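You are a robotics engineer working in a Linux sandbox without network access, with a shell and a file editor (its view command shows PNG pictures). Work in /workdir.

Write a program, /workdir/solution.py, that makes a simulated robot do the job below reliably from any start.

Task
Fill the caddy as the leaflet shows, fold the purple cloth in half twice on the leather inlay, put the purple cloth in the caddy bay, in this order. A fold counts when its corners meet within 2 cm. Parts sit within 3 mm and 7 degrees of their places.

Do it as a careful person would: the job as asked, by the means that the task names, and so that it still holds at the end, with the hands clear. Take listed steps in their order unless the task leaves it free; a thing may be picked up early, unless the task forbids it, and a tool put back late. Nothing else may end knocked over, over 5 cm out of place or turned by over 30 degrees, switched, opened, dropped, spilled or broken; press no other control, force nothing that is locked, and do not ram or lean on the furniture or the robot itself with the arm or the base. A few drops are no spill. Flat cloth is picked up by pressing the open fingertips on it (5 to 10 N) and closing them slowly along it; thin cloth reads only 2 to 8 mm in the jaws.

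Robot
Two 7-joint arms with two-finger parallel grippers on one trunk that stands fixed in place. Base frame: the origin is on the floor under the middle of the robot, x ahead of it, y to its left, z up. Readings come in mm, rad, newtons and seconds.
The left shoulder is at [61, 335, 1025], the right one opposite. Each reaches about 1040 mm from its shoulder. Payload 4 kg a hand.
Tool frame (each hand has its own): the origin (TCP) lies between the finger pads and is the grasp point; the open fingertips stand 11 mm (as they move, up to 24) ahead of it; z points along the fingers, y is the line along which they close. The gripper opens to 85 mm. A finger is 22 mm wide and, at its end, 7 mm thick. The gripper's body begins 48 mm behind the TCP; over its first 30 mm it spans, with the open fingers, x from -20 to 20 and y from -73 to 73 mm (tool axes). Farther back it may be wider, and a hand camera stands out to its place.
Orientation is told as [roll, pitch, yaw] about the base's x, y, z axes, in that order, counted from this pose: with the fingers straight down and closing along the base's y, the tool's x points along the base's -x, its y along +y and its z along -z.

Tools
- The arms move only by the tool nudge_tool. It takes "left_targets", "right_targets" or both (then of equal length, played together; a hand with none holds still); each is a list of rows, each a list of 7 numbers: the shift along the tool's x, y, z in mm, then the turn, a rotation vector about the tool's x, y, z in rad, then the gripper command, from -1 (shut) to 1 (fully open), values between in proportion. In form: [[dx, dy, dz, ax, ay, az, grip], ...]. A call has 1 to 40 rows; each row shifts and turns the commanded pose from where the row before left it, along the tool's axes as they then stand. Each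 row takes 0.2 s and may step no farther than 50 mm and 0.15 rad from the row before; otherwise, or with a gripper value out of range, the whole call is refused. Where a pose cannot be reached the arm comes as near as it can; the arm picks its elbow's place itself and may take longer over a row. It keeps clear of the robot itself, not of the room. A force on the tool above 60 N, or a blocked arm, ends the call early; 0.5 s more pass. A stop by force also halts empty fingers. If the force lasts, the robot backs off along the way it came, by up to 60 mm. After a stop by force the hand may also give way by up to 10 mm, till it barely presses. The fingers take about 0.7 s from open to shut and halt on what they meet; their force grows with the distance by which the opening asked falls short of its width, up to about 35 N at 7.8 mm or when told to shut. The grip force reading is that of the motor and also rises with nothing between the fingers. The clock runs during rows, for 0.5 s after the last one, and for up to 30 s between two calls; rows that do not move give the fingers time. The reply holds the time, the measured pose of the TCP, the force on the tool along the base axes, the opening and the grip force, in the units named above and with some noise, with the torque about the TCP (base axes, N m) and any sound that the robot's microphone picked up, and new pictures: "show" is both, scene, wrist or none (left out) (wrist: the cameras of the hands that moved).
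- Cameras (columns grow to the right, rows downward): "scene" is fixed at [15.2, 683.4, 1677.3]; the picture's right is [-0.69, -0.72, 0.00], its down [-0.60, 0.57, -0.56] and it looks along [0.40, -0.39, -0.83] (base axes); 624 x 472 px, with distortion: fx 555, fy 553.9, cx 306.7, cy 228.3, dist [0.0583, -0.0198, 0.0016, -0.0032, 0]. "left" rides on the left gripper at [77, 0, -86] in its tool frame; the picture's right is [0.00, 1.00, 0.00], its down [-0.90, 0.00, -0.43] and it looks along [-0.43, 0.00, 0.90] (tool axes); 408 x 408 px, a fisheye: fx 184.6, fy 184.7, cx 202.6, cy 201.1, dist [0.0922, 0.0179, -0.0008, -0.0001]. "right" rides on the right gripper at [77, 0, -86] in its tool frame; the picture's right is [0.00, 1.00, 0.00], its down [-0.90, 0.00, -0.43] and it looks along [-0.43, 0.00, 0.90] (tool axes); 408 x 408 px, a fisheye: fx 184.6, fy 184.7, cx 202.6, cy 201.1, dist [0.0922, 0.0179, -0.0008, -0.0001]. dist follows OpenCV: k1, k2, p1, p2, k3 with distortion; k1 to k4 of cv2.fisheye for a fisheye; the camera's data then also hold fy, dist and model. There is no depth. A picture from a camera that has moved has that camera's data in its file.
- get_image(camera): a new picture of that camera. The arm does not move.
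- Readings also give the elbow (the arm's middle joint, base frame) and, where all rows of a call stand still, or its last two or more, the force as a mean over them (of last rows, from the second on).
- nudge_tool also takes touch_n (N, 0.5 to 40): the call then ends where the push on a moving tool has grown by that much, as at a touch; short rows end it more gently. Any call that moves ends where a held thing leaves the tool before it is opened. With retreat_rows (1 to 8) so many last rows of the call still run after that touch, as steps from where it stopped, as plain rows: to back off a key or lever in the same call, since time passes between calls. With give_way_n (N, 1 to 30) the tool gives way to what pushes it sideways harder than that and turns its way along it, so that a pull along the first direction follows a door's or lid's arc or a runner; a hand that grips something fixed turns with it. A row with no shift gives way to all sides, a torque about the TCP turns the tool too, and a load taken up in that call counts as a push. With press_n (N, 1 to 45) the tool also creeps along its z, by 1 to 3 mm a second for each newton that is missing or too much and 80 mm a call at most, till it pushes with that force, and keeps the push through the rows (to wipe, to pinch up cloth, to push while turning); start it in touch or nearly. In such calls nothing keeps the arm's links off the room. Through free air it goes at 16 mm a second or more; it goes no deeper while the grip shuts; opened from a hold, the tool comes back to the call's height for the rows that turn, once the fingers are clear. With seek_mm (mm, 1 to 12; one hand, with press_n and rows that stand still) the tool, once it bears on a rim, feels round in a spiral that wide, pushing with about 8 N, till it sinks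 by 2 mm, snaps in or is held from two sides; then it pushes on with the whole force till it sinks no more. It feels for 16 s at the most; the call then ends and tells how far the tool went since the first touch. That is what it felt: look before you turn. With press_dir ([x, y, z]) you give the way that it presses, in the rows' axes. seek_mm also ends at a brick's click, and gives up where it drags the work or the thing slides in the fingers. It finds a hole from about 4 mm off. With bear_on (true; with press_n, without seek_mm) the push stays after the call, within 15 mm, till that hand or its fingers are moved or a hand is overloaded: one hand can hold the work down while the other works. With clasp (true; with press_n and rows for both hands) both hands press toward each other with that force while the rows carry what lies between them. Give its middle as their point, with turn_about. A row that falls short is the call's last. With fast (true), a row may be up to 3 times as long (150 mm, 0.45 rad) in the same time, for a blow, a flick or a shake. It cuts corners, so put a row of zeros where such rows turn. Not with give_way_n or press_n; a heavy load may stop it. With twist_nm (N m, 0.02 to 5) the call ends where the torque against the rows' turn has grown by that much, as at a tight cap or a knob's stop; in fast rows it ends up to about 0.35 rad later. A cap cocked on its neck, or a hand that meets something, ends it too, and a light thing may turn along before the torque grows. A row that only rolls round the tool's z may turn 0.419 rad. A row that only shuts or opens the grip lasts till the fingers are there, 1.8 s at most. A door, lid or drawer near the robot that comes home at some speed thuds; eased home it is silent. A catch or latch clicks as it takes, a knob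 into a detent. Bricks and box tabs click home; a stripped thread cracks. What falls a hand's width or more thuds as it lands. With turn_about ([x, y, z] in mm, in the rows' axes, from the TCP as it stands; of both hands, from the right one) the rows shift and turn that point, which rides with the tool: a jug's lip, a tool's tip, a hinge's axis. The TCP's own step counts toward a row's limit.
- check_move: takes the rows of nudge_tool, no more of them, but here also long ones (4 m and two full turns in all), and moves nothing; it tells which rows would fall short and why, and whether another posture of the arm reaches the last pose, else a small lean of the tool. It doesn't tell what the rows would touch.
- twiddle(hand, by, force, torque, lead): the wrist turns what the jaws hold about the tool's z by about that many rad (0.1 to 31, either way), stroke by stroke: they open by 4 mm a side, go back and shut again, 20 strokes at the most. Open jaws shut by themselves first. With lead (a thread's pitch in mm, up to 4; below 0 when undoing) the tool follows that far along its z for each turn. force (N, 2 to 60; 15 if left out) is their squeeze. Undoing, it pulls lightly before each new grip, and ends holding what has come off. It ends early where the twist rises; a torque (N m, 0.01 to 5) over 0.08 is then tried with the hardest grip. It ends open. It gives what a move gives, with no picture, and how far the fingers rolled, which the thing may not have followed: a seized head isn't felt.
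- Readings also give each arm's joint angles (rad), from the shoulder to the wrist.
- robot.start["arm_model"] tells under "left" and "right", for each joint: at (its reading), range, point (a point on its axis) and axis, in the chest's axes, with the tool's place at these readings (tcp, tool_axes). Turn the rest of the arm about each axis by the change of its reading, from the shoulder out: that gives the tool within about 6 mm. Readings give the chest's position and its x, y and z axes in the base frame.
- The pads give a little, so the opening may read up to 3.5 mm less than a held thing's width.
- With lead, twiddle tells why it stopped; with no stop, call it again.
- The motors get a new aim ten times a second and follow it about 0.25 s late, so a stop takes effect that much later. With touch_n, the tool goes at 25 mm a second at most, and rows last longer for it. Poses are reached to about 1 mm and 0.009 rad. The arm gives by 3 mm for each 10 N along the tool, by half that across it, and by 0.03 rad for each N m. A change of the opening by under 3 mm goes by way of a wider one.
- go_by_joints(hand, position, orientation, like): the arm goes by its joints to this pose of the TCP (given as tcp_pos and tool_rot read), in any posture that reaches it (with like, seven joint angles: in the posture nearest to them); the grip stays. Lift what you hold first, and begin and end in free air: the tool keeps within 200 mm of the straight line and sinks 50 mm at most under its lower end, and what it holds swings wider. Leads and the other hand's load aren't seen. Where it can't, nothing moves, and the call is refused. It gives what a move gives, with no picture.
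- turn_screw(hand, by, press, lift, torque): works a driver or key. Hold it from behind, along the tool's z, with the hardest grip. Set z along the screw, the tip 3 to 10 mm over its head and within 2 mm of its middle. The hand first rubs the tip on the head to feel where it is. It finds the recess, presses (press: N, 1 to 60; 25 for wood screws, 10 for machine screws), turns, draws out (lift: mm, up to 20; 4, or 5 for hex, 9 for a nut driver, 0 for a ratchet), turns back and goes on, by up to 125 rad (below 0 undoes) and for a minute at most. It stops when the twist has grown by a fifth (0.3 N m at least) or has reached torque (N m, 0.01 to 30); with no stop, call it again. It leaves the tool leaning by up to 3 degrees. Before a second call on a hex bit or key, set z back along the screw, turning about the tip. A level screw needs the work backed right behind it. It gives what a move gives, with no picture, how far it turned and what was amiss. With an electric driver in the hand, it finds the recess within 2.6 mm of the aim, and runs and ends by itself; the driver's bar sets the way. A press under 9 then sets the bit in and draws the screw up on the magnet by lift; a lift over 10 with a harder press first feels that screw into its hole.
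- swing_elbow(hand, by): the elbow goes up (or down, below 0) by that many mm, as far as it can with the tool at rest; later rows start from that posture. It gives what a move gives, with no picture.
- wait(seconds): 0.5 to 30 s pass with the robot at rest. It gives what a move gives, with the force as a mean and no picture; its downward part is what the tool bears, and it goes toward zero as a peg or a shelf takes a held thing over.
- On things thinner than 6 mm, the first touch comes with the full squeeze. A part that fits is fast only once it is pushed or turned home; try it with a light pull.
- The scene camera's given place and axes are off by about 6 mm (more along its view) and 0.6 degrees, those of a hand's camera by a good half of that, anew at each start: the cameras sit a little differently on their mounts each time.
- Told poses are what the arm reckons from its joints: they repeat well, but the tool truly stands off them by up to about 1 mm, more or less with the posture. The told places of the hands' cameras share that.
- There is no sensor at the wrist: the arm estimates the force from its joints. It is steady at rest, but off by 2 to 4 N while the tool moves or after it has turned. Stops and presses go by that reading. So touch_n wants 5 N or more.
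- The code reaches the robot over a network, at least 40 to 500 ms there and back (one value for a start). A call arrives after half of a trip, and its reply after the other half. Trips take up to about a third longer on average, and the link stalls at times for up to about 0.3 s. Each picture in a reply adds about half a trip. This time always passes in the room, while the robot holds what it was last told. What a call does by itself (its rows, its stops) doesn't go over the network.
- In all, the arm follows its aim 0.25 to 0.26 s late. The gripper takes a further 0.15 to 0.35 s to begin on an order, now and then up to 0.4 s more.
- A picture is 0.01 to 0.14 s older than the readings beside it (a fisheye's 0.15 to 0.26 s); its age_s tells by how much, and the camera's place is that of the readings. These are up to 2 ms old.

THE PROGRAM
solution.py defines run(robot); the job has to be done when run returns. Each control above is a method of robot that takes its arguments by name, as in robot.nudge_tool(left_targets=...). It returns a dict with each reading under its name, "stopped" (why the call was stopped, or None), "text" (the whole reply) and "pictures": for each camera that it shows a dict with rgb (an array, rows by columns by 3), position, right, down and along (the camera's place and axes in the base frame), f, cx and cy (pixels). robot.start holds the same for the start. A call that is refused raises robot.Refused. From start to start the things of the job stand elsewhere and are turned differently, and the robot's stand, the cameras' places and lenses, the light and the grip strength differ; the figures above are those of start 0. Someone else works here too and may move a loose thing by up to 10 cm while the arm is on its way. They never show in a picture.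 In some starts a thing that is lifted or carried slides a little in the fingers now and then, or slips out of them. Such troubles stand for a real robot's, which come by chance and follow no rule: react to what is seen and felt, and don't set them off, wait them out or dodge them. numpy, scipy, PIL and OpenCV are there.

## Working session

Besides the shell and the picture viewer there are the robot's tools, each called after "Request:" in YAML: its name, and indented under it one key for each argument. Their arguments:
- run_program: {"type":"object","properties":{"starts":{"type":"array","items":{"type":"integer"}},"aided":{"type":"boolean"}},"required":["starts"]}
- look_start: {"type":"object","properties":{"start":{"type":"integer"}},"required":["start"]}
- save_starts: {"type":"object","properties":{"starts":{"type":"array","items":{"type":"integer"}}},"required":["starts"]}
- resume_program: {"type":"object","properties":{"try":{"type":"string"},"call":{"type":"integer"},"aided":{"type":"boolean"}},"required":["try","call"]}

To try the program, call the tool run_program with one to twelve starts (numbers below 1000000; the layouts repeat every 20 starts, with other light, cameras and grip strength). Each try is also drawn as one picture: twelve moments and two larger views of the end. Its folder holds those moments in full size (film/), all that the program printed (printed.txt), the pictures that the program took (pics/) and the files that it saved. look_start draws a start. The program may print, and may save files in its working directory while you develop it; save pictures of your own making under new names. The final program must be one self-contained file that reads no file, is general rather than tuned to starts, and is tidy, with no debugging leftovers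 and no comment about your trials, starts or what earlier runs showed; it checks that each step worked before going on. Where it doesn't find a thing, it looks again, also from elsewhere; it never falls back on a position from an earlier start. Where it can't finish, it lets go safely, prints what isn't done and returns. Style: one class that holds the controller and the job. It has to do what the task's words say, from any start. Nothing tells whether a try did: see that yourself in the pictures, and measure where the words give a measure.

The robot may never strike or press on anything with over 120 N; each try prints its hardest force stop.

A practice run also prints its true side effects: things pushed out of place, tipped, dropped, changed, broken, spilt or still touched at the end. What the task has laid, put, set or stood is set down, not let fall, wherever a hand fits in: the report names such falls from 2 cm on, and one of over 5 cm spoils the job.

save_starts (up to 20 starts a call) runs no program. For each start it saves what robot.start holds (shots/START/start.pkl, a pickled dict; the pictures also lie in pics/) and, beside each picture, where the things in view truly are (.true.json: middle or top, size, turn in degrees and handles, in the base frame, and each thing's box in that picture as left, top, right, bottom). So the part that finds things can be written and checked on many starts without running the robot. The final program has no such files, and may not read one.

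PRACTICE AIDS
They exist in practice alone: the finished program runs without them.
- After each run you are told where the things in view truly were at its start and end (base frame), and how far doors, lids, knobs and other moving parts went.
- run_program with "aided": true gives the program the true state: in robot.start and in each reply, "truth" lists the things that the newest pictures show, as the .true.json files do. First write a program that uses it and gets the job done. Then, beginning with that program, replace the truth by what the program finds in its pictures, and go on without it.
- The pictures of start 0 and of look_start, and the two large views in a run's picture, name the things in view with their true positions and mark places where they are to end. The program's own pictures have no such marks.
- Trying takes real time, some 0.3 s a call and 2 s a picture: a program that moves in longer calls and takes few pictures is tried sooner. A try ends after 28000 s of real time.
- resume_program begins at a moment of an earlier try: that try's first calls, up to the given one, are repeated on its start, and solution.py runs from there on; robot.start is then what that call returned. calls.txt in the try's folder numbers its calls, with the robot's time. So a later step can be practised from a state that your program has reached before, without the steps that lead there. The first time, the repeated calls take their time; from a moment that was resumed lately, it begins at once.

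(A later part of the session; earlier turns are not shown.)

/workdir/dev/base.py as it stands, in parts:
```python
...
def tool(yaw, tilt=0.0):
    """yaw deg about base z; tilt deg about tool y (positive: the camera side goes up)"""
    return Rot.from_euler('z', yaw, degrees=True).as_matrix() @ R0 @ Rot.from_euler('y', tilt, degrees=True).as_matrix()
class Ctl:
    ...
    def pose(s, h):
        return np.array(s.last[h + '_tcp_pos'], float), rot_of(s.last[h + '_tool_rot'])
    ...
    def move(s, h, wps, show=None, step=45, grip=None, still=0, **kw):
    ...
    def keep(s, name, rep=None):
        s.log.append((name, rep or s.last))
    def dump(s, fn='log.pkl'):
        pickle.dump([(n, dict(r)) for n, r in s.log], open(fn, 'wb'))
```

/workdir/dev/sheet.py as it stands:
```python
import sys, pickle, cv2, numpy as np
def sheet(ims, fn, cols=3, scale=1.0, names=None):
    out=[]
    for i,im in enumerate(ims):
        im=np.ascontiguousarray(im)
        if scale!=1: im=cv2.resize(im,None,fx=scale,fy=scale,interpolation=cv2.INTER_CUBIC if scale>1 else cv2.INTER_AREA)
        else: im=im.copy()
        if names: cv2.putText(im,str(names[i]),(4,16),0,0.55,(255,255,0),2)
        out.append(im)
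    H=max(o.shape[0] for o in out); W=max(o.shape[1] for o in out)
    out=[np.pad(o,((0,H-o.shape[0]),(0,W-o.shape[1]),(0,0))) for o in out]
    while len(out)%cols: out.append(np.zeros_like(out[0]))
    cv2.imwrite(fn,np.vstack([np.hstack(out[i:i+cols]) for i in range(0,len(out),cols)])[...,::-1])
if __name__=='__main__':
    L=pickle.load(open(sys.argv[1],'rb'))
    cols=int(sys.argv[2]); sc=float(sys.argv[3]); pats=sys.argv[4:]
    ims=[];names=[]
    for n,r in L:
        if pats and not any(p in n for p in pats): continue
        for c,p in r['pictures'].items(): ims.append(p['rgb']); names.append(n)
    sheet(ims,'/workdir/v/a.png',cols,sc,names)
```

View /workdir/v/a.png

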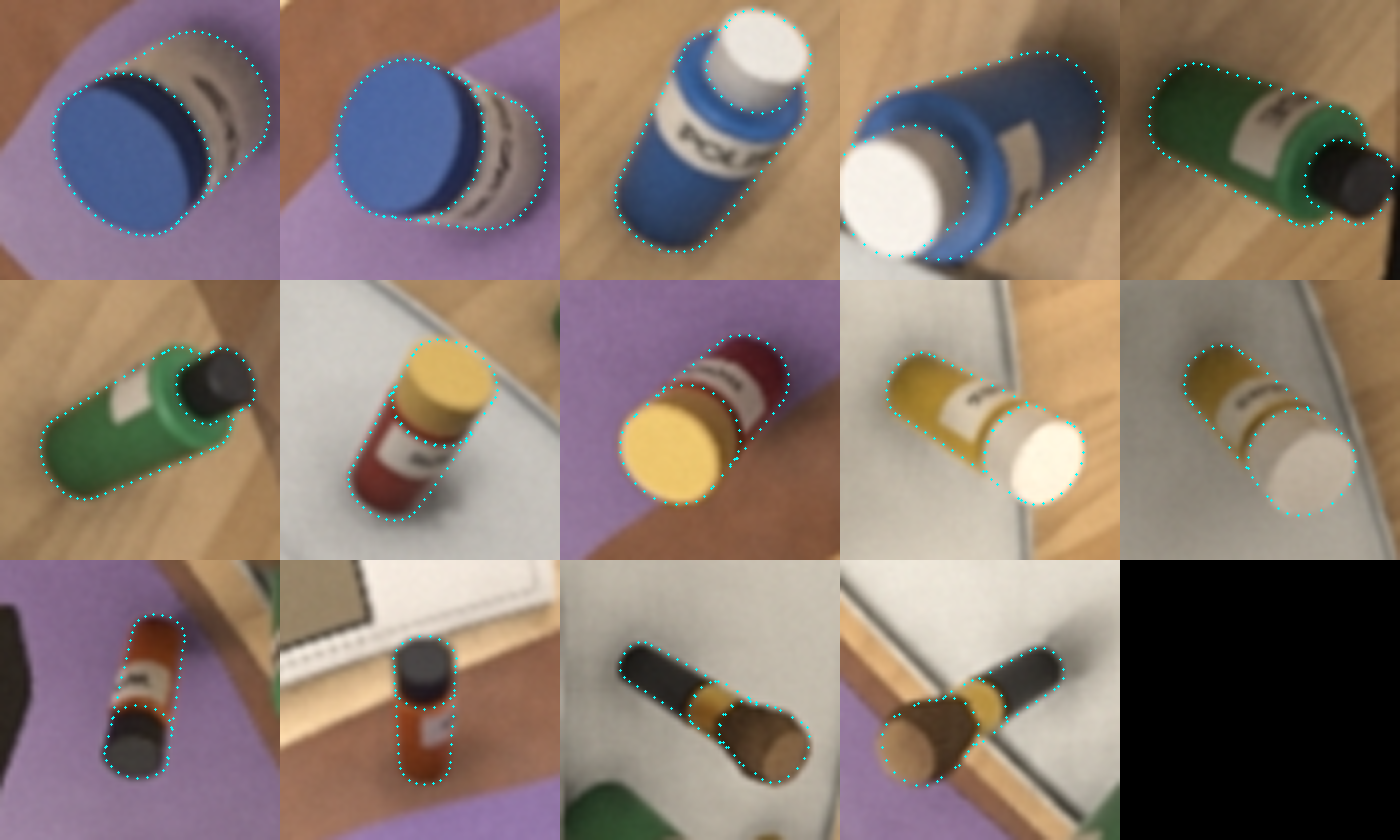

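```bash
cd /workdir; cat > dev/e3.py <<'EOF'
F = open('notes.txt', 'w')
def say(*a): print(*a, file=F, flush=True)
def truth(rep, T):
    for t in rep.get('truth', []): T[t['name']] = t
HO = {'silver dip jar': (123.8, 59.5), 'polish bottle': (125.8, -3.0), 'rinse bottle': (125.8, -61.5), 'rouge stick': (66.1, 65.4), 'swab tube': (66.1, 17.8), 'wax stick': (66.1, -26.8), 'dusting brush': (66.1, -68.5)}
DIM = {'silver dip jar': (48, 50), 'polish bottle': (38, 80), 'rinse bottle': (32, 74), 'rouge stick': (27, 58), 'swab tube': (23, 64), 'wax stick': (19, 60), 'dusting brush': (19, 73)}
def run(robot):
    c = Ctl(robot); T = {}; truth(robot.start, T); h = 'left'
    def st(tag):
        r = c.last; truth(r, T)
        say(tag, r['t'], r['left_tcp_pos'], r['left_tool_rot'], 'F', r['left_contact_force'], 'w', r['left_grip_width'], r['left_finger_force'], r['stopped'], [l for l in r['text'].split('\n') if ':' not in l or 'sound' in l or 'hear' in l])
        if r.get('pictures'): c.keep(tag)
    p = c.pose(h)[0]
    c.move(h, [([p[0], p[1], 1050], None), ([450, 400, 1050], tool(-90, 0)), ([450, 400, 1000], tool(-179, 0))], show='wrist'); st('a')
    cx, cy = T['caddy']['centre'][:2]
    q = [cx - 80, cy - 170, 775]
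    c.move(h, [(q, tool(-179))]); st('at %s' % q)
    for i in range(2): c.move(h, [], still=1); st('still')
    for i in range(3): c.move(h, [(q, tool(-179))]); st('corr')
    c.move(h, [([q[0], q[1], 740], None)], touch_n=6); st('touch'); say(c.last['text'][:200])
    c.move(h, [], still=3); st('still')
    c.move(h, [(q, None)]); st('up')
    for g in (0.5, 0, -0.5, -1): c.move(h, [], grip=g, still=1, show='wrist'); st('g%s' % g)
    c.move(h, [([q[0], q[1], 740], None)], touch_n=6); st('touch shut')
    c.move(h, [([q[0], q[1], 900], None)], grip=1); st('up')
    for n, (hx, hy) in HO.items():
        w, H = DIM[n]; k = n.split()[0]
        b = np.array(T[n]['centre'][:2] + [T[n]['foot_top_z'][0]], float)
        gz = b[2] + max(50, H - 12 if w < 30 else H - 22)
        R = tool(-179 - 20)
        g = 2 * min(85, w + 20) / 85 - 1
        c.move(h, [([*b[:2], 880], R)], grip=g, show='wrist'); st(k + ' over')
        c.move(h, [([*b[:2], gz + 25], R)]); c.move(h, [([*b[:2], gz], R)], show='wrist'); st(k + ' down')
        c.move(h, [], grip=-1, still=1, show='wrist'); st(k + ' shut')
        c.move(h, [([*b[:2], gz + 100], R)], show='wrist'); st(k + ' lift'); say('   ', T[n])
        R = tool(-179); hz = gz - b[2] + 768
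        c.move(h, [([cx + hx, cy + hy, gz + 100], R), ([cx + hx, cy + hy, hz + 10], R)], show='wrist'); st(k + ' above'); say('   ', T[n])
        c.move(h, [([cx + hx, cy + hy, hz + 5], R)]); st(k + ' fine')
        c.move(h, [([cx + hx, cy + hy, hz - 30], R)], touch_n=8, show='wrist'); st(k + ' in'); say('   ', T[n], 'sunk', hz - c.pose(h)[0][2])
        c.move(h, [], grip=2 * (w + 8) / 85 - 1, still=1)
        c.move(h, [([cx + hx, cy + hy, 880], R)], show='wrist'); st(k + ' off'); say('   ', T[n])
    c.dump()
EOF
cat dev/base.py dev/e3.py > solution.py
```

```text
(no output)
```

Request:
run_program:
  starts: [0]
  aided: true

```text
start 0: the program ran to its end; ended at 167 s after 86 calls; force stops 0; side effects: none; picture: runs/004_start0/film.png
truly, at the start (base frame, mm): silver dip jar middle [590.0, 197.0, 766.0], turned -43.0 degrees; polish bottle middle [341.0, 130.0, 780.0], turned 1.0 degrees; rinse bottle middle [510.0, 53.0, 781.0], turned 138.0 degrees; rouge stick middle [397.0, 204.0, 770.0], turned 56.0 degrees; swab tube middle [470.0, -26.0, 776.0], turned 62.0 degrees; wax stick middle [513.0, 116.0, 771.0], turned 102.0 degrees; dusting brush middle [567.0, 41.0, 780.0], turned 160.0 degrees; purple cloth middle [504.0, 230.0, 740.0], its own corners [[379.0, 363.0, 741.0], [370.0, 113.0, 741.0], [622.0, 102.0, 741.0], [630.0, 351.0, 742.0]], 100% lying open; leather inlay top [520.0, 280.0, 740.0], turned -90.0 degrees; caddy bay top [458.0, 570.0, 745.0], turned -90.0 degrees; caddy middle [515.0, 570.0, 754.0], turned -90.0 degrees; silver care set leaflet middle [830.0, 221.0, 873.0], turned -91.0 degrees
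truly, at the end (base frame, mm): silver dip jar middle [640.0, 630.0, 770.0], turned -28.0 degrees; polish bottle middle [641.0, 567.0, 785.0], turned 20.0 degrees; rinse bottle middle [641.0, 509.0, 782.0], turned 158.0 degrees; rouge stick middle [581.0, 635.0, 774.0], turned 79.0 degrees; swab tube middle [581.0, 588.0, 777.0], turned 82.0 degrees; wax stick middle [582.0, 543.0, 775.0], turned 124.0 degrees; dusting brush middle [580.0, 501.0, 781.0], turned 179.0 degrees; purple cloth middle [504.0, 230.0, 740.0], its own corners [[379.0, 362.0, 741.0], [370.0, 113.0, 741.0], [622.0, 102.0, 741.0], [630.0, 351.0, 742.0]], 100% lying open; leather inlay top [520.0, 280.0, 740.0], turned -90.0 degrees; caddy bay top [458.0, 570.0, 745.0], turned -90.0 degrees; caddy middle [515.0, 570.0, 754.0], turned -90.0 degrees; silver care set leaflet middle [830.0, 221.0, 873.0], turned -91.0 degrees
```

```bash
cd /workdir; sed -e "s/'name': //; s/'size': [^]]*], //; s/ None \[\]//" runs/004_start0/notes.txt | awk 'NR<=45 || NR>=92' | cut -c1-210; python3 dev/sheet.py runs/004_start0/log.pkl 5 0.9 above 'silver in' 'dusting in' 'dusting off' 'dusting down' 'dusting shut' 'g-1' 'g0'
```

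```text
a 5.7 [450.5, 400.1, 999.5] [0.0, -0.005, -3.128] F [3.7, 1.2, -0.2] w 85.2 0.1
at [435.0, 400.0, 775] 7.8 [435.7, 399.5, 774.5] [0.0, 0.004, -3.125] F [4.3, 1.4, 0.3] w 85.2 0.0
still 8.8 [435.3, 399.6, 775.3] [0.0, 0.005, -3.125] F [4.3, 1.7, 0.4] w 85.2 0.0
still 9.9 [435.3, 399.6, 775.2] [0.0, 0.005, -3.125] F [4.4, 1.7, 0.3] w 85.2 0.0
corr 10.8 [435.5, 401.0, 775.3] [0.0, 0.005, -3.126] F [4.8, 1.8, -0.3] w 85.2 0.0
corr 11.9 [434.7, 399.7, 774.1] [0.0, -0.009, -3.116] F [4.7, 0.8, -0.5] w 85.2 0.1
corr 12.9 [435.4, 400.1, 775.9] [0.0, 0.005, -3.126] F [4.1, 0.3, 0.1] w 85.2 0.1
touch 15.0 [434.4, 399.5, 751.9] [0.002, 0.005, -3.124] F [-0.3, 0.6, 2.0] w 85.2 0.0 stopped in row 1 (left hand): the force on the tool changed by as much as was asked; the commanded pose now lies on the row'
t: 15.0
left_tcp_pos: [434.4, 399.5, 751.9]
left_tool_rot: [0.002, 0.005, -3.124]
left_contact_force: [-0.3, 0.6, 2.0]
left_torque: [-0.28, 0.05, 0.23]
left_grip_width: 85.2
left_finger_force: 0.0
lef
still 16.5 [434.4, 399.5, 752.0] [0.002, 0.005, -3.124] F [-0.1, 0.8, 1.7] w 85.2 0.1
up 17.5 [435.1, 400.0, 774.8] [0.0, 0.005, -3.124] F [-0.7, 0.1, 0.5] w 85.2 0.0
g0.5 19.0 [435.2, 400.1, 774.8] [0.0, 0.005, -3.124] F [-0.5, 0.2, 0.4] w 64.3 0.2
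g0 20.6 [435.3, 400.1, 774.8] [0.0, 0.005, -3.124] F [-0.7, 0.1, 0.4] w 42.4 0.1
g-0.5 22.1 [435.2, 400.1, 774.8] [0.0, 0.005, -3.124] F [-0.8, 0.2, 0.3] w 21.1 0.0
g-1 23.7 [435.2, 400.1, 774.8] [0.0, 0.005, -3.124] F [-0.7, 0.3, 0.6] w 0.0 25.3
touch shut 25.5 [435.5, 399.9, 763.9] [0.0, 0.004, -3.124] F [0.5, 0.3, -0.1] w 0.0 25.5 stopped in row 1 (left hand): the force on the tool changed by as much as was asked; the commanded pose now lies on the r
up 27.2 [434.5, 400.2, 899.6] [-0.002, 0.009, -3.124] F [0.9, 0.7, -0.1] w 85.2 0.1
silver over 29.9 [589.9, 197.5, 880.4] [0.005, -0.007, 2.813] F [0.8, 0.8, -1.2] w 68.0 0.1
silver down 33.0 [590.8, 197.5, 790.2] [-0.003, -0.002, 2.814] F [1.2, 0.8, -0.6] w 68.0 0.1
silver shut 35.3 [590.3, 197.6, 790.0] [-0.003, -0.002, 2.814] F [0.7, 0.0, -1.0] w 48.0 35.0
silver lift 37.0 [589.3, 197.3, 889.3] [0.0, 0.002, 2.806] F [0.6, 0.8, -1.7] w 47.5 34.3
    {'silver dip jar', 'centre': [590.0, 197.0, 865.0], 'yaw': -48.0, 'tilt': 1, 'foot_top_z': [840.0, 890.0]}
silver above 40.6 [638.4, 629.5, 827.7] [0.002, 0.004, -3.126] F [0.7, -0.2, -1.2] w 47.5 34.3
    {'silver dip jar', 'centre': [639.0, 629.0, 803.0], 'yaw': -28.0, 'tilt': 1, 'foot_top_z': [778.0, 829.0]}
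silver fine 41.7 [639.6, 629.4, 823.5] [-0.005, -0.002, -3.126] F [0.4, 1.1, -2.0] w 47.5 34.1
silver in 44.2 [639.2, 629.2, 794.4] [0.0, 0.002, -3.126] F [0.3, -1.2, 1.8] w 47.5 34.2 stopped in row 1 (left hand): the force on the tool changed by as much as was asked; the commanded pose now lies on the r
    {'silver dip jar', 'centre': [640.0, 629.0, 770.0], 'yaw': -28.0, 'tilt': 0, 'foot_top_z': [745.0, 795.0]} sunk 23.600000000000023
silver off 47.6 [638.4, 629.0, 879.1] [0.0, 0.001, -3.117] F [0.4, -0.5, 1.8] w 55.6 0.1
    {'silver dip jar', 'centre': [640.0, 630.0, 770.0], 'yaw': -28.0, 'tilt': 0, 'foot_top_z': [745.0, 795.0]}
polish over 51.4 [339.0, 131.1, 878.3] [-0.002, 0.002, 2.812] F [1.1, -0.8, 1.3] w 57.6 0.1
polish down 54.5 [341.2, 130.3, 797.1] [-0.002, -0.004, 2.812] F [-0.1, -1.6, 0.7] w 57.6 0.1
polish shut 56.7 [341.1, 130.2, 797.5] [-0.002, -0.002, 2.812] F [-0.3, -1.7, 0.6] w 37.9 35.1
polish lift 58.3 [340.2, 130.3, 899.0] [0.0, 0.005, 2.812] F [0.4, -1.2, -0.1] w 37.9 35.0
    {'polish bottle', 'centre': [340.0, 130.0, 881.0], 'yaw': 1.0, 'tilt': 0, 'foot_top_z': [841.0, 922.0]}
polish above 62.2 [641.4, 566.9, 834.5] [-0.004, 0.0, -3.124] F [0.6, 0.3, -0.7] w 37.9 34.9
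    {'polish bottle', 'centre': [641.0, 567.0, 817.0], 'yaw': 21.0, 'tilt': 0, 'foot_top_z': [777.0, 857.0]}
polish fine 63.4 [641.7, 566.8, 830.2] [0.009, -0.002, -3.124] F [0.9, 0.4, -0.4] w 37.9 34.9
polish in 65.9 [640.7, 567.2, 802.5] [0.002, 0.003, -3.124] F [-0.4, -1.3, 0.8] w 37.9 34.3 stopped in row 1 (left hand): the force on the tool changed by as much as was asked; the commanded pose now lies on th
wax fine 142.7 [580.4, 542.6, 822.7] [0.0, 0.0, -3.122] F [-0.6, 0.3, 0.4] w 18.8 34.2
wax in 145.1 [581.5, 543.4, 796.3] [0.0, 0.0, -3.124] F [0.6, 0.6, 0.0] w 18.8 34.8 stopped in row 1 (left hand): the force on the tool changed by as much as was asked; the commanded pose now lies on the row's 
    {'wax stick', 'centre': [582.0, 543.0, 775.0], 'yaw': 124.0, 'tilt': 0, 'foot_top_z': [745.0, 805.0]} sunk 21.700000000000045
wax off 147.8 [580.6, 543.3, 880.4] [-0.002, 0.002, -3.122] F [0.8, -0.1, -1.4] w 27.6 0.0
    {'wax stick', 'centre': [582.0, 543.0, 775.0], 'yaw': 124.0, 'tilt': 0, 'foot_top_z': [745.0, 805.0]}
dusting over 151.2 [567.7, 41.0, 879.8] [-0.003, -0.007, 2.812] F [1.4, -0.3, -0.2] w 39.6 0.0
dusting down 153.5 [567.9, 40.2, 805.5] [0.002, 0.0, 2.81] F [0.5, 0.3, 0.0] w 39.6 0.1
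dusting shut 155.3 [567.7, 40.3, 805.6] [0.002, 0.0, 2.81] F [0.7, 0.1, -0.1] w 18.4 35.4
dusting lift 156.8 [566.5, 41.4, 905.0] [0.002, 0.0, 2.81] F [2.2, -0.9, -0.2] w 18.4 34.9
    {'dusting brush', 'centre': [566.0, 42.0, 880.0], 'yaw': 160.0, 'tilt': 1, 'foot_top_z': [843.0, 917.0]}
dusting above 160.3 [582.6, 501.9, 840.5] [-0.002, 0.003, -3.126] F [0.7, -0.6, 0.0] w 18.4 34.8
    {'dusting brush', 'centre': [582.0, 502.0, 815.0], 'yaw': 180.0, 'tilt': 1, 'foot_top_z': [779.0, 852.0]}
dusting fine 161.4 [581.4, 501.5, 834.0] [-0.002, 0.002, -3.126] F [1.8, -1.4, -0.3] w 18.4 35.1
dusting in 163.9 [581.6, 501.3, 806.5] [-0.002, 0.003, -3.126] F [-0.5, 1.7, 0.3] w 18.4 34.6 stopped in row 1 (left hand): the force on the tool changed by as much as was asked; the commanded pose now lies on 
    {'dusting brush', 'centre': [580.0, 502.0, 782.0], 'yaw': 180.0, 'tilt': 1, 'foot_top_z': [745.0, 818.0]} sunk 22.5
dusting off 166.7 [580.7, 501.1, 880.3] [-0.002, 0.002, -3.126] F [-0.8, 1.6, 0.3] w 27.1 0.1
    {'dusting brush', 'centre': [580.0, 501.0, 781.0], 'yaw': 179.0, 'tilt': 0, 'foot_top_z': [745.0, 818.0]}
```

View /workdir/v/a.png

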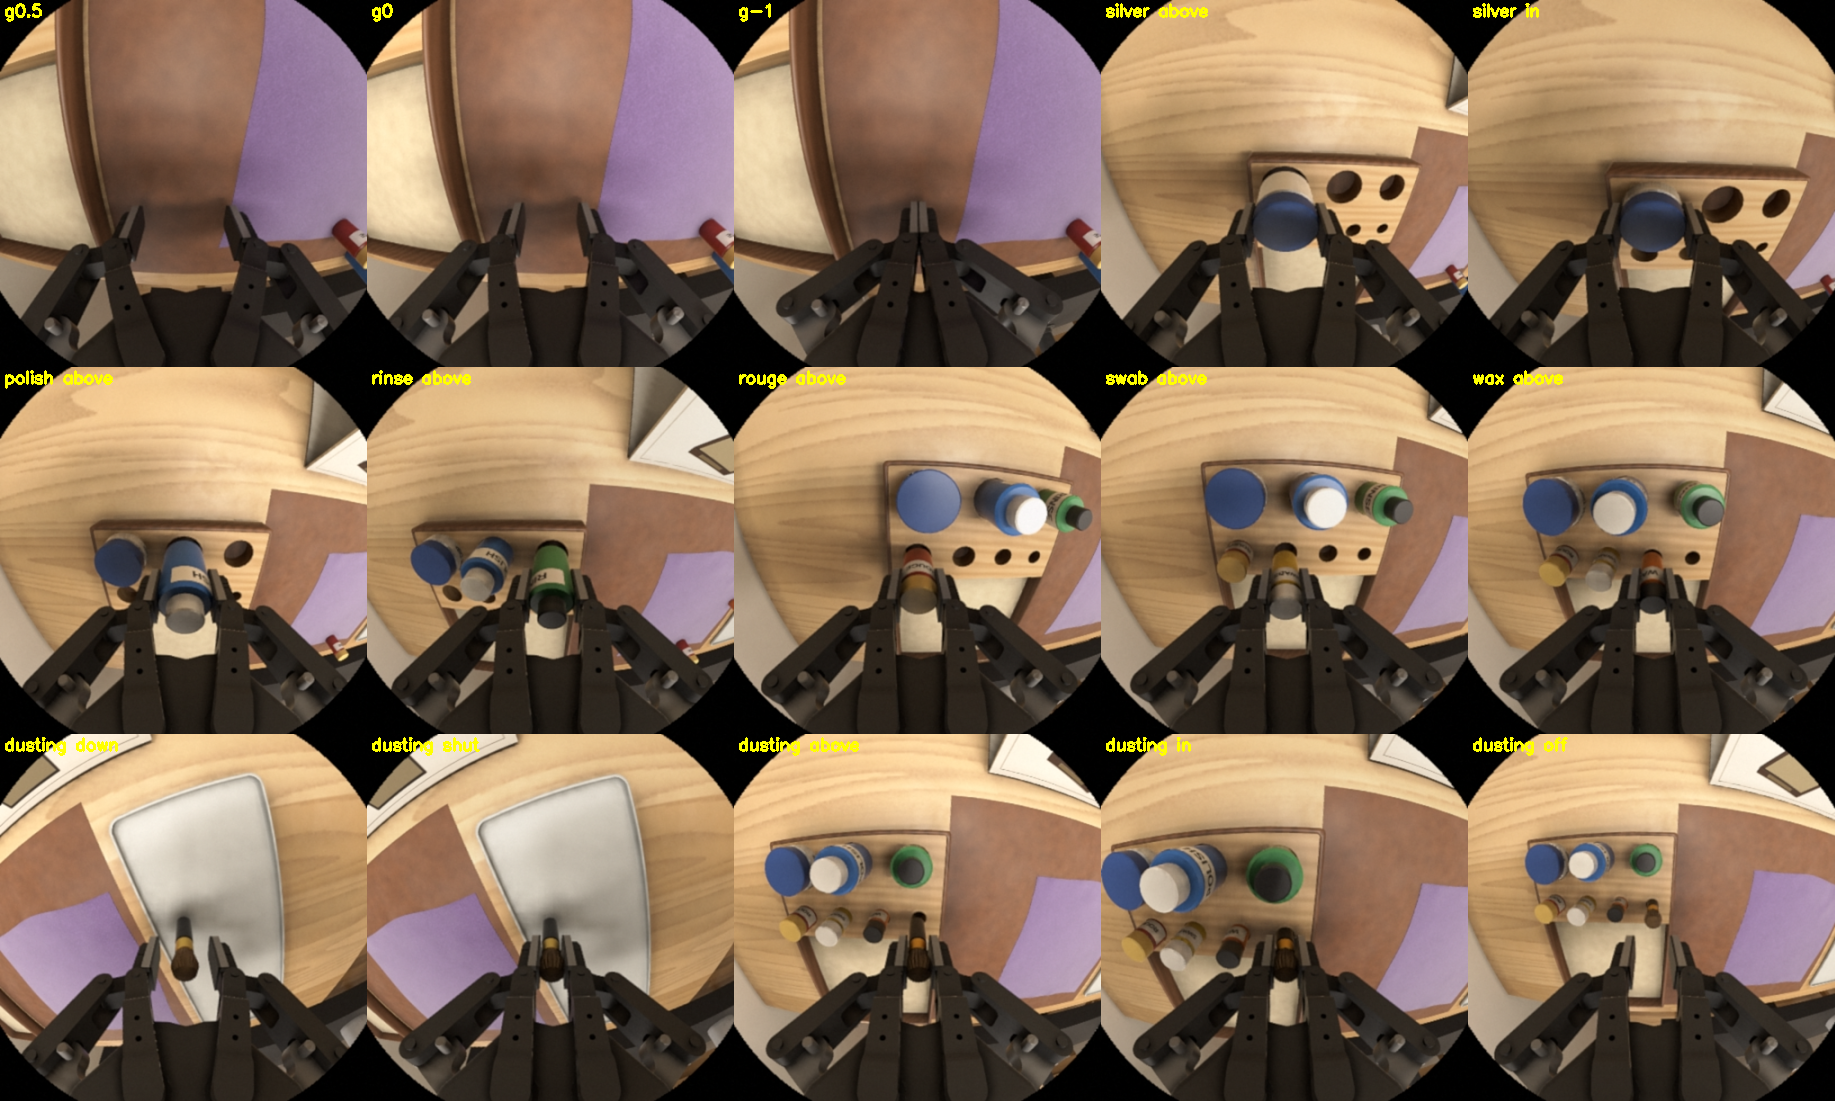

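```bash
cd /workdir; grep -m1 "^touch " runs/004_start0/notes.txt | cut -c80-600; grep -E "shut|lift" runs/004_start0/notes.txt | awk '{print $1,$2,$(NF-3),$(NF-2)}' | tr '\n' ';'; tail -2 runs/004_start0/calls.txt; tail -3 runs/004_start0/printed.txt
```

```text
.2 0.0 stopped in row 1 (left hand): the force on the tool changed by as much as was asked; the commanded pose now lies on the row's line, as far along as the tool got []
touch shut the tool;silver shut 48.0 35.0;silver lift 47.5 34.3;polish shut 37.9 35.1;polish lift 37.9 35.0;rinse shut 31.9 34.7;rinse lift 31.9 35.0;rouge shut 26.8 34.4;rouge lift 26.8 34.5;swab shut 22.8 34.9;swab lift 22.8 34.4;wax shut 18.8 34.8;wax lift 18.8 34.6;dusting shut 18.4 35.4;dusting lift 18.4 34.9;85 165.5 s nudge_tool
86 166.7 s nudge_tool
```

View /workdir/runs/004_start0/film.png

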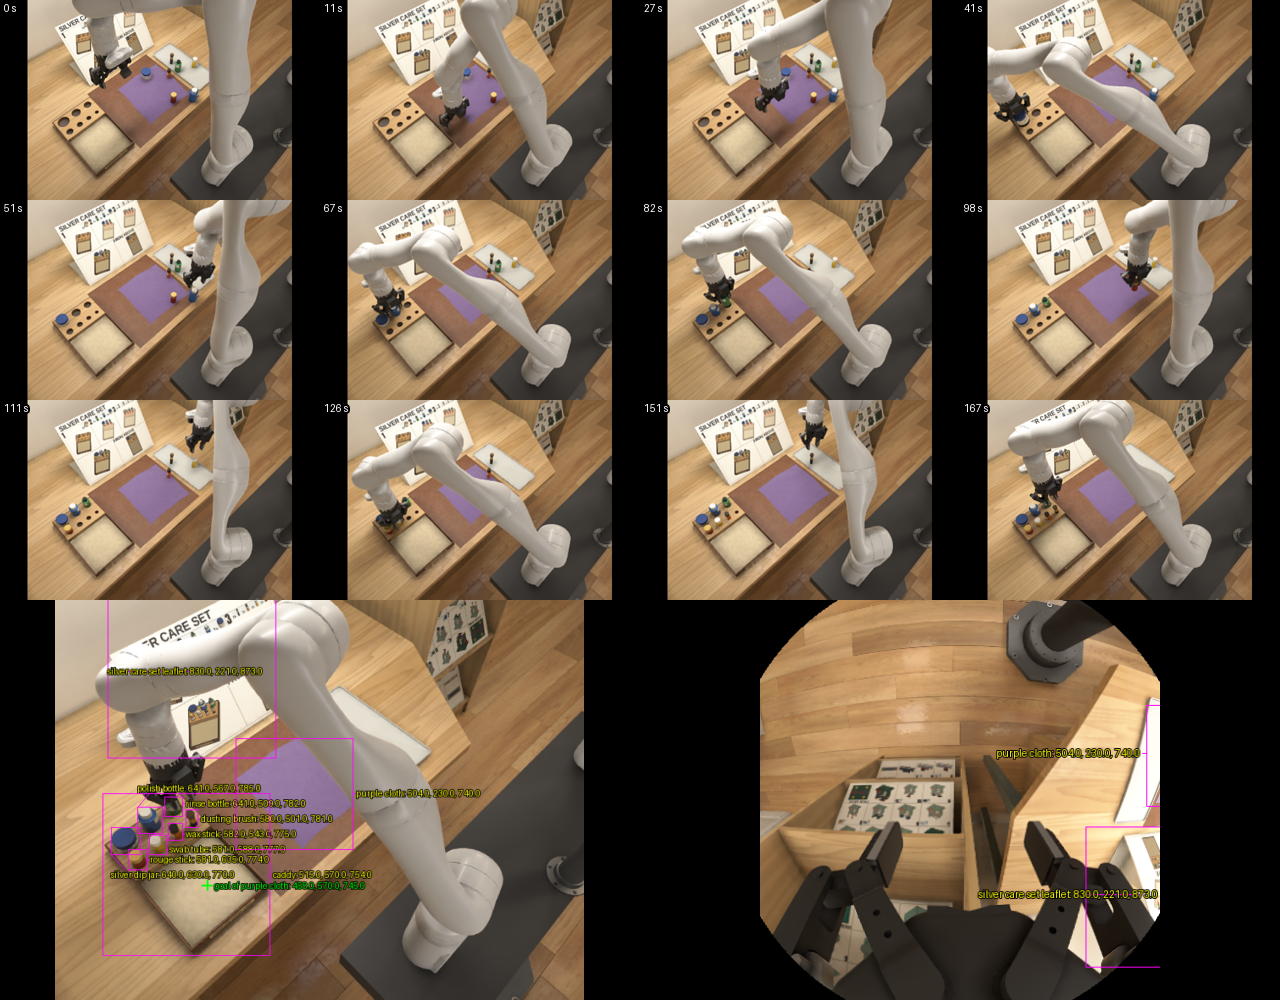

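```bash
cd /workdir; cat > dev/base2.py <<'EOF'
import numpy as np, cv2, pickle, time
from scipy.spatial.transform import Rotation as Rot
np.set_printoptions(suppress=True, precision=1, linewidth=200)
F = open('notes.txt', 'w')
def say(*a): print(*a, file=F, flush=True)
R0 = np.diag([-1.0, 1.0, -1.0])
def rot_of(rpy): return Rot.from_euler('xyz', rpy).as_matrix() @ R0
def rpy_of(R): return Rot.from_matrix(R @ R0).as_euler('xyz')
def tool(yaw, tilt=0.0, roll=0.0):
    return Rot.from_euler('z', yaw, degrees=True).as_matrix() @ R0 @ Rot.from_euler('YX', [tilt, roll], degrees=True).as_matrix()
def G(w): return float(np.clip(2 * w / 85 - 1, -1, 1))
class Ctl:
    def __init__(s, robot):
        s.r = robot; s.last = robot.start; s.log = []; s.T = {}
        s.grip = {h: G(s.last[h + '_grip_width']) if s.last[h + '_finger_force'] < 5 else -1.0 for h in ('left', 'right')}
        s.cmd = {h: s.pose(h) for h in ('left', 'right')}; s.take(s.last)
    def take(s, r):
        s.last = r
        for t in r.get('truth', []): s.T[t['name']] = t
    def pose(s, h):
        return np.array(s.last[h + '_tcp_pos'], float), rot_of(s.last[h + '_tool_rot'])
    def play(s, paths, show=None, step=45, still=0, grips=None, **kw):
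        """paths: {hand: [(p, R, grip)]}"""
        rows = {h: [] for h in paths}; cur = {h: (*s.cmd[h], s.grip[h]) for h in paths}
        for k in range(len(next(iter(paths.values())))):
            n = 1; tg = {}
            for h in paths:
                w = tuple(paths[h][k]) + (None, None); p, R, g = cur[h]
                tg[h] = (p if w[0] is None else np.array(w[0], float), R if w[1] is None else w[1], g if w[2] is None else w[2])
                n = max(n, int(np.ceil(max(np.linalg.norm(tg[h][0] - p) / step, Rot.from_matrix(R.T @ tg[h][1]).magnitude() / 0.14))))
            for h in paths:
                p, R, g = cur[h]; rv = Rot.from_matrix(R.T @ tg[h][1]).as_rotvec() / n; d = (tg[h][0] - p) / n
                for i in range(n):
                    rows[h].append([float(x) for x in (*(R.T @ d), *rv, tg[h][2])]); R = R @ Rot.from_rotvec(rv).as_matrix()
                cur[h] = tg[h]
        for h in paths: rows[h] += [[0, 0, 0, 0, 0, 0, cur[h][2]]] * still
        N = len(rows[h])
        for i in range(0, N, 40):
            a = dict(kw)
            for h in paths: a[h + '_targets'] = rows[h][i:i + 40]
            if show and i + 40 >= N: a['show'] = show
            s.take(s.r.nudge_tool(**a))
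            if s.last['stopped']: break
        for h in paths:
            s.grip[h] = cur[h][2]; s.cmd[h] = cur[h][:2]
            if s.last['stopped'] or 'press_n' in kw or np.linalg.norm(s.pose(h)[0] - cur[h][0]) > 4: s.cmd[h] = s.pose(h)
        return s.last
    def move(s, h, wps, **kw): return s.play({h: wps}, **kw)
    def joints(s, h, p, R, like=None):
        a = dict(hand=h, position=[float(x) for x in p], orientation=[float(x) for x in rpy_of(R)])
        if like is not None: a['like'] = like
        s.take(s.r.go_by_joints(**a)); s.cmd[h] = s.pose(h)
    def img(s, cam, name):
        r = s.r.get_image(camera=cam); s.log.append((name, r))
        for t in r.get('truth', []): s.T[t['name']] = t
    def st(s, tag, hs=('left',)):
        r = s.last
        say(tag, r['t'], *[x for h in hs for x in (r[h + '_tcp_pos'], 'F', r[h + '_contact_force'], 'w', r[h + '_grip_width'], r[h + '_finger_force'])], (r['stopped'] or '')[:60],
            [l for l in r['text'].split('\n') if not l.startswith(('left_', 'right_', 't:', 'chest', 'left joints', 'right joints', 'stopped'))] or '')
        if r.get('pictures'):
            s.log.append((tag, r)); c = s.T.get('purple cloth')
            if c: say('      ', str(c['own_corners']).replace('.0', ''), c['top_z'], c['lies_open'], {k: v for k, v in c.items() if k not in ('own_corners', 'top_z', 'lies_open', 'name', 'centre', 'corners', 'box')} or '')
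    def dump(s, fn='log.pkl'):
        pickle.dump([(n, dict(r)) for n, r in s.log], open(fn, 'wb'))
EOF
cat > dev/e4.py <<'EOF'
def run(robot):
    c = Ctl(robot); h = 'left'
    c.play({'left': [([500, 300, 900], tool(-179))], 'right': [([420, -200, 1000], tool(0))]})
    rng = np.random.default_rng(0)
    for i in range(8):
        q = np.array([500, 300, 880.]) + rng.normal(size=3) * (20 if i < 4 else 0.5)
        c.move(h, [(q, None)], still=i % 2 * 2); say('err', c.pose(h)[0] - q, 1000 * Rot.from_matrix(c.pose(h)[1] @ tool(-179).T).as_rotvec())
    c.move('right', [([330, -60, 900], tool(-30)), ([330, 0, 850], tool(-30 - 90, 0))][:1])
    c.move('right', [([400, -150, 900], tool(60, -30))], show='both'); c.st('obs', ('right',))
    C = np.array([[379, 362], [370, 113], [622, 102], [630, 351]], float)
    a, b = (C[1] + C[2]) / 2, (C[0] + C[3]) / 2; u = (b - a) / np.linalg.norm(b - a)
    yaw = np.degrees(np.arctan2(u[1], u[0])) - 90 - 180
    R = tool(yaw); p = a + u * 22
    c.move(h, [([*p, 790], R, G(36)), ([*p, 770], R)], show='wrist'); c.st('over')
    c.move(h, [([*p, 750], R)], touch_n=6); c.st('touch')
    c.move(h, [(None, None, G(36))] * 5 + [(None, None, G(w)) for w in np.linspace(33, 0, 12)] + [(None, None, -1)] * 3, press_n=7, show='wrist'); c.st('pinch')
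    z0 = 764
    def snap(tag): c.st(tag); c.img('right', tag)
    c.move(h, [([*p, z0 + 25], R)], show='both'); snap('lift')
    L = 125 - 22; m = (a + b) / 2
    for part in ([30, 60], [90, 120], [140, 160], [172]):
        c.move(h, [([*(m - u * L * np.cos(np.radians(t))), z0 + 0.85 * L * np.sin(np.radians(t))], R) for t in part], step=20, show='both'); snap('arc%d' % part[-1])
    c.move(h, [(None, None, G(30))], still=1, show='wrist'); c.st('open')
    c.move(h, [([*(m + u * L), 830], R), ([480, 230, 930], tool(-179, 10), 1)], show='both'); snap('end')
    c.dump()
EOF
cat dev/base2.py dev/e4.py > solution.py
```

```text
(no output)
```

Request:
resume_program:
  try: "004_start0"
  call: 86
  aided: true

```text
start 0: the program ran to its end; ended at 210 s after 27 calls; force stops 0; side effects: none; picture: runs/005_start0/film.png
truly, at the start (base frame, mm): silver dip jar middle [590.0, 197.0, 766.0], turned -43.0 degrees; polish bottle middle [341.0, 130.0, 780.0], turned 1.0 degrees; rinse bottle middle [510.0, 53.0, 781.0], turned 138.0 degrees; rouge stick middle [397.0, 204.0, 770.0], turned 56.0 degrees; swab tube middle [470.0, -26.0, 776.0], turned 62.0 degrees; wax stick middle [513.0, 116.0, 771.0], turned 102.0 degrees; dusting brush middle [567.0, 41.0, 780.0], turned 160.0 degrees; purple cloth middle [504.0, 230.0, 740.0], its own corners [[379.0, 363.0, 741.0], [370.0, 113.0, 741.0], [622.0, 102.0, 741.0], [630.0, 351.0, 742.0]], 100% lying open; leather inlay top [520.0, 280.0, 740.0], turned -90.0 degrees; caddy bay top [458.0, 570.0, 745.0], turned -90.0 degrees; caddy middle [515.0, 570.0, 754.0], turned -90.0 degrees; silver care set leaflet middle [830.0, 221.0, 873.0], turned -91.0 degrees
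truly, at the end (base frame, mm): silver dip jar middle [640.0, 630.0, 770.0], turned -28.0 degrees; polish bottle middle [641.0, 567.0, 785.0], turned 20.0 degrees; rinse bottle middle [641.0, 509.0, 782.0], turned 158.0 degrees; rouge stick middle [581.0, 635.0, 774.0], turned 79.0 degrees; swab tube middle [581.0, 588.0, 777.0], turned 82.0 degrees; wax stick middle [582.0, 543.0, 775.0], turned 124.0 degrees; dusting brush middle [580.0, 501.0, 781.0], turned 179.0 degrees; purple cloth middle [504.0, 286.0, 745.0], its own corners [[376.0, 339.0, 741.0], [468.0, 251.0, 753.0], [546.0, 234.0, 743.0], [627.0, 326.0, 742.0]], 42% lying open; leather inlay top [520.0, 280.0, 740.0], turned -90.0 degrees; caddy bay top [458.0, 570.0, 745.0], turned -90.0 degrees; grey goods tray middle [515.0, 6.0, 745.0], turned -90.0 degrees; silver care set leaflet middle [830.0, 221.0, 873.0], turned -91.0 degrees; caddy middle [515.0, 570.0, 754.0], turned -90.0 degrees
```

```bash
cd /workdir; cut -c1-260 runs/005_start0/notes.txt; python3 dev/sheet.py runs/005_start0/log.pkl 6 0.62 pinch lift arc60 arc120 arc172 end
```

```text
err [ 0.8 -0.2 -0.3] [ 4.  -1.9  7.1]
err [ 0.9  0.3 -0.4] [ 4.  -1.9  7.1]
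err [1.  0.1 0.1] [0.  0.  7.1]
err [ 0.7 -0.1 -0.1] [ 3.  -0.9  7.1]
err [ 0.2  0.2 -0.5] [2.  0.  8.1]
err [ 1.  -0.5 -0.4] [ 3.  -0.9  7.1]
err [ 1.3 -0.4 -0.5] [ 2.  -1.   7.1]
err [ 1.3 -0.6  0.2] [ 3.  -0.9  7.1]
obs 184.7 [399.5, -151.0, 900.7] F [-3.2, -1.0, 2.5] w 85.2 0.0  
       [[379, 362, 741], [370, 113, 741], [622, 102, 741], [630, 351, 742]] 742.0 1.0 
over 187.1 [498.0, 129.2, 769.4] F [-1.8, 1.1, -0.2] w 36.4 0.1  
       [[379, 362, 741], [370, 113, 741], [622, 102, 741], [630, 351, 742]] 742.0 1.0 
touch 188.7 [498.3, 129.8, 764.1] F [0.4, 0.6, 1.1] w 36.4 0.1 stopped in row 1 (left hand): the force on the tool changed  
pinch 194.1 [499.3, 129.0, 765.1] F [0.0, 1.2, 7.3] w 1.9 34.9  
       [[376, 340, 741], [383, 91, 741], [614, 85, 741], [626, 333, 742]] 756.0 0.97 
lift 195.3 [496.3, 130.8, 785.2] F [0.6, 0.8, 0.4] w 1.9 34.7  
       [[376, 339, 741], [384, 89, 741], [603, 80, 741], [627, 327, 742]] 775.0 0.96 
arc60 197.8 [497.9, 179.9, 840.0] F [0.3, -0.6, 0.9] w 1.9 34.8  
       [[376, 339, 741], [462, 137, 741], [539, 131, 741], [627, 326, 742]] 829.0 0.76 
arc120 200.5 [501.5, 283.2, 839.2] F [0.3, 0.3, 0.8] w 1.9 34.2  
       [[376, 339, 741], [473, 225, 743], [523, 217, 742], [627, 326, 742]] 828.0 0.48 
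arc160 202.8 [502.5, 328.7, 793.4] F [0.0, -0.6, 0.2] w 1.9 34.3  
       [[376, 339, 741], [469, 250, 753], [542, 234, 744], [627, 326, 742]] 783.0 0.41 
arc172 204.6 [503.2, 333.7, 775.6] F [-0.6, 1.4, 0.9] w 1.9 34.5  
       [[376, 339, 741], [468, 250, 753], [545, 234, 744], [627, 327, 742]] 766.0 0.41 
open 207.1 [503.2, 333.7, 775.8] F [-0.7, 1.4, 0.8] w 30.0 0.0  
       [[376, 339, 741], [468, 250, 753], [546, 233, 744], [627, 326, 742]] 771.0 0.41 
end 209.2 [478.9, 229.7, 929.7] F [0.1, -0.1, 0.4] w 85.2 0.1  
       [[376, 339, 741], [468, 251, 753], [546, 234, 743], [627, 326, 742]] 768.0 0.42 
```

View /workdir/v/a.png

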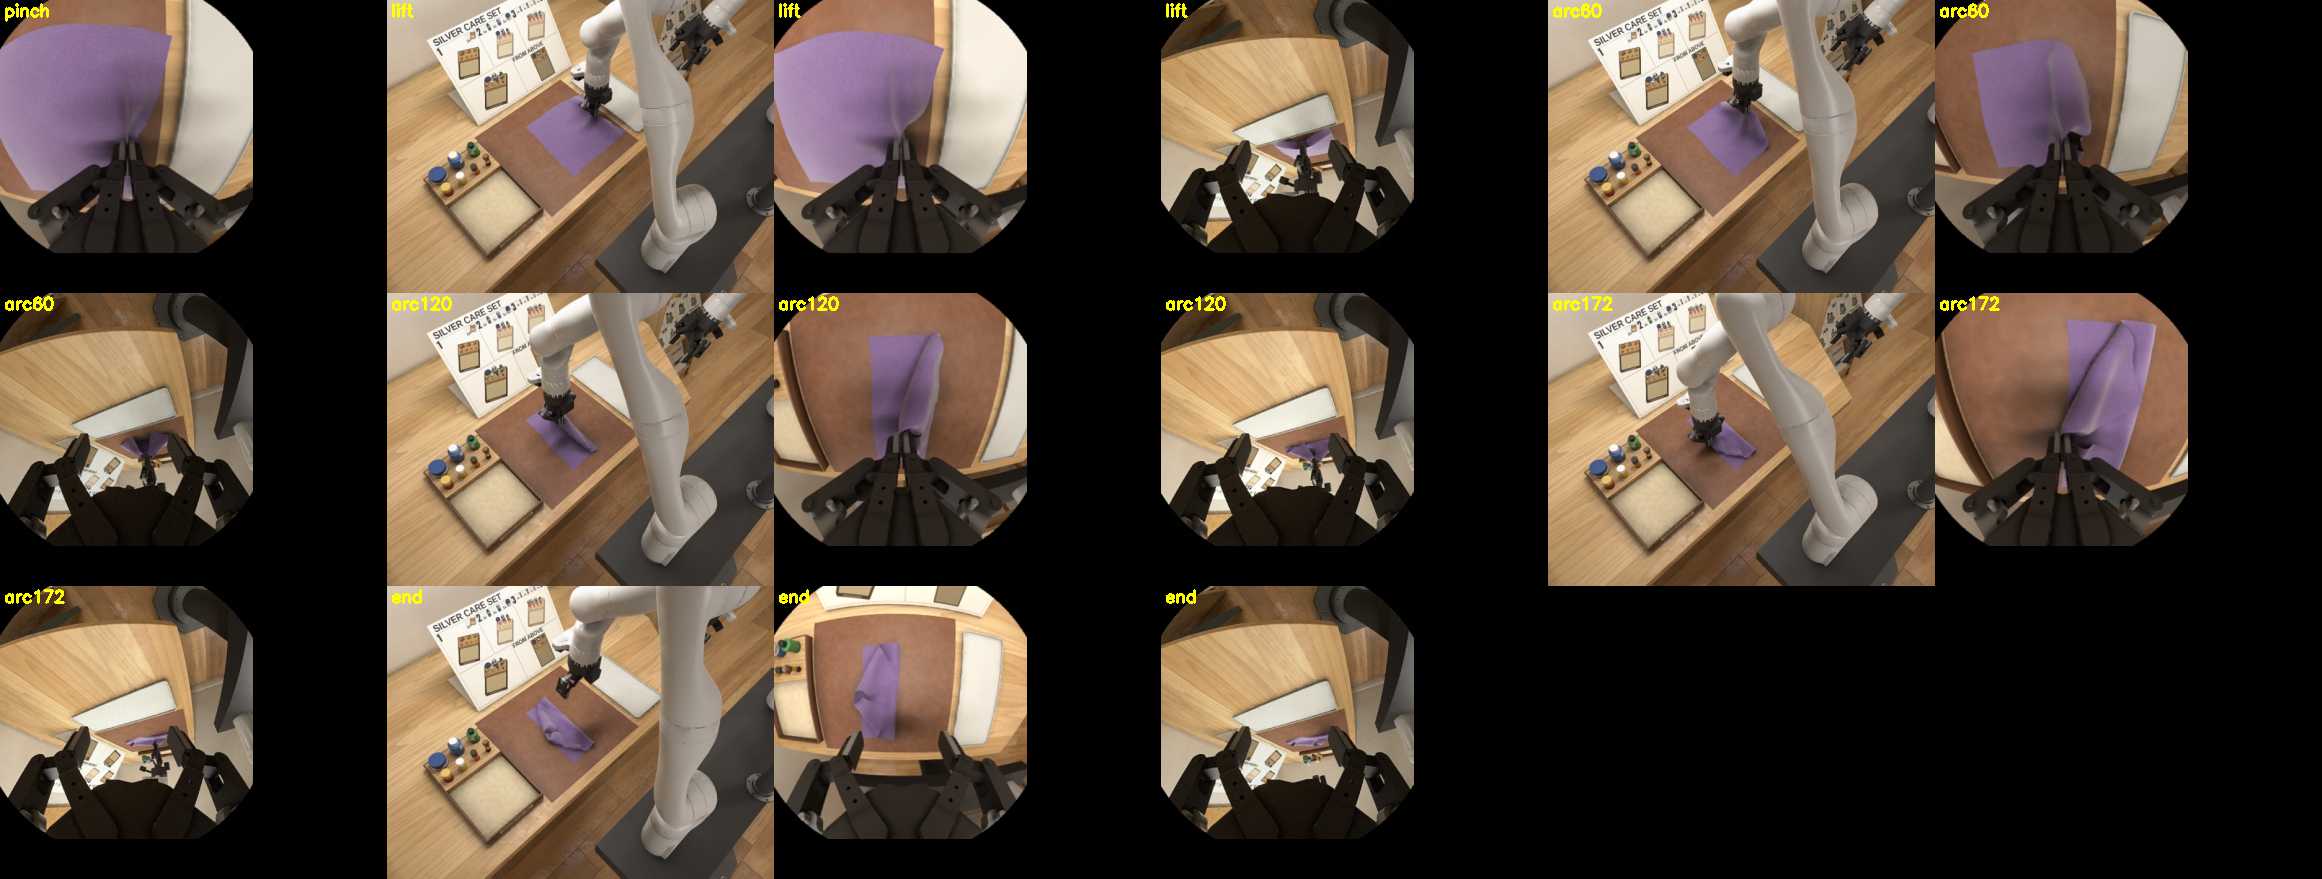

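```bash
cd /workdir; cat > dev/cl.py <<'EOF'
H2 = ('left', 'right')
def unit(v): return v / np.linalg.norm(v)
def v3(p, z=0.0): return np.array([p[0], p[1], z], float)
def frame(cam_dir, tilt=0.0):
    """fingers down, camera toward cam_dir; tilt > 0 raises the camera"""
    return tool(np.degrees(np.arctan2(-cam_dir[1], -cam_dir[0])), tilt)
def turn(axis, deg): return Rot.from_rotvec(unit(np.asarray(axis, float)) * np.radians(deg)).as_matrix()
def tip(w): return 10.3 + 57.15 * (np.sqrt(1 - ((w / 2 - 5) / 57.15) ** 2) - 0.7546) if w < 84 else 11.0
def at(P, R, w=0):
    """TCP that puts the lowest edge of the fingertips at height P[2], their middle over P"""
    p = np.array(P, float) - R[:, 2] * tip(w); p[2] += 10 * abs(R[2, 0]) + (w / 2 + 6) * abs(R[2, 1]); return p
def pinch(c, hs, w, n=7, rows=8):
    c.play({h: [(None, None, G(w))] * 6 + [(None, None, G(x)) for x in np.linspace(w - 3.1, 0, rows)] + [(None, None, -1)] * 3 for h in hs}, press_n=n, show='wrist')
EOF
cat > dev/e5.py <<'EOF'
def run(robot):
    c = Ctl(robot)
    C = np.array([[379, 362], [370, 113], [622, 102], [630, 351]], float)
    src = {'left': C[3], 'right': C[2]}; dst = {'left': C[0], 'right': C[1]}
    u = unit(C[0] + C[1] - C[2] - C[3]); e = unit(C[3] - C[2]); out = {'left': e, 'right': -e}
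    W = 24; IN_U = 17; IN_E = 11
    R = {'left': frame(e, 0), 'right': frame(-e, -15)}
    P = {h: src[h] + u * IN_U - out[h] * IN_E for h in H2}
    c.play({'left': [([600, 400, 900], R['left'])], 'right': [([500, -100, 950], R['right'])]})
    c.play({h: [(at(v3(P[h], 800), R[h], W), R[h], G(W)), (at(v3(P[h], 744), R[h], W), R[h])] for h in H2}, show='wrist'); c.st('over', H2)
    pinch(c, H2, W); c.st('pinch', H2)
    L = 125 - 10
    def arc(h, t):
        m = (src[h] + dst[h]) / 2 - out[h] * IN_E
        Rt = turn(np.cross([0, 0, 1], v3(u)), 35 * np.clip((t - 60) / 90, 0, 1)) @ R[h]
        a = L if t < 90 else 125 - 8
        return at(v3(m - u * a * np.cos(np.radians(t)), 743 + 0.85 * L * np.sin(np.radians(t))), Rt), Rt
    for part in ([12], [30, 60, 90], [120, 140], [160, 178]):
        c.play({h: [arc(h, t) for t in part] for h in H2}, step=20, show='wrist'); c.st('arc%d' % part[-1], H2)
    c.play({h: [(c.cmd[h][0] + [0, 0, 5], None, G(16))] for h in H2}, still=3, show='wrist'); c.st('open', H2)
    c.play({h: [(c.cmd[h][0] - c.cmd[h][1][:, 2] * 40, None)] for h in H2}, step=15, show='wrist'); c.st('back', H2)
    c.play({'left': [([400, 330, 900], None), ([420, 240, 930], tool(-179, 10), 1)], 'right': [([380, 50, 900], None), ([380, -150, 950], tool(90))]}, show='both'); c.st('end', H2)
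    c.dump()
EOF
cat dev/base2.py dev/cl.py dev/e5.py > solution.py
```

```text
(no output)
```

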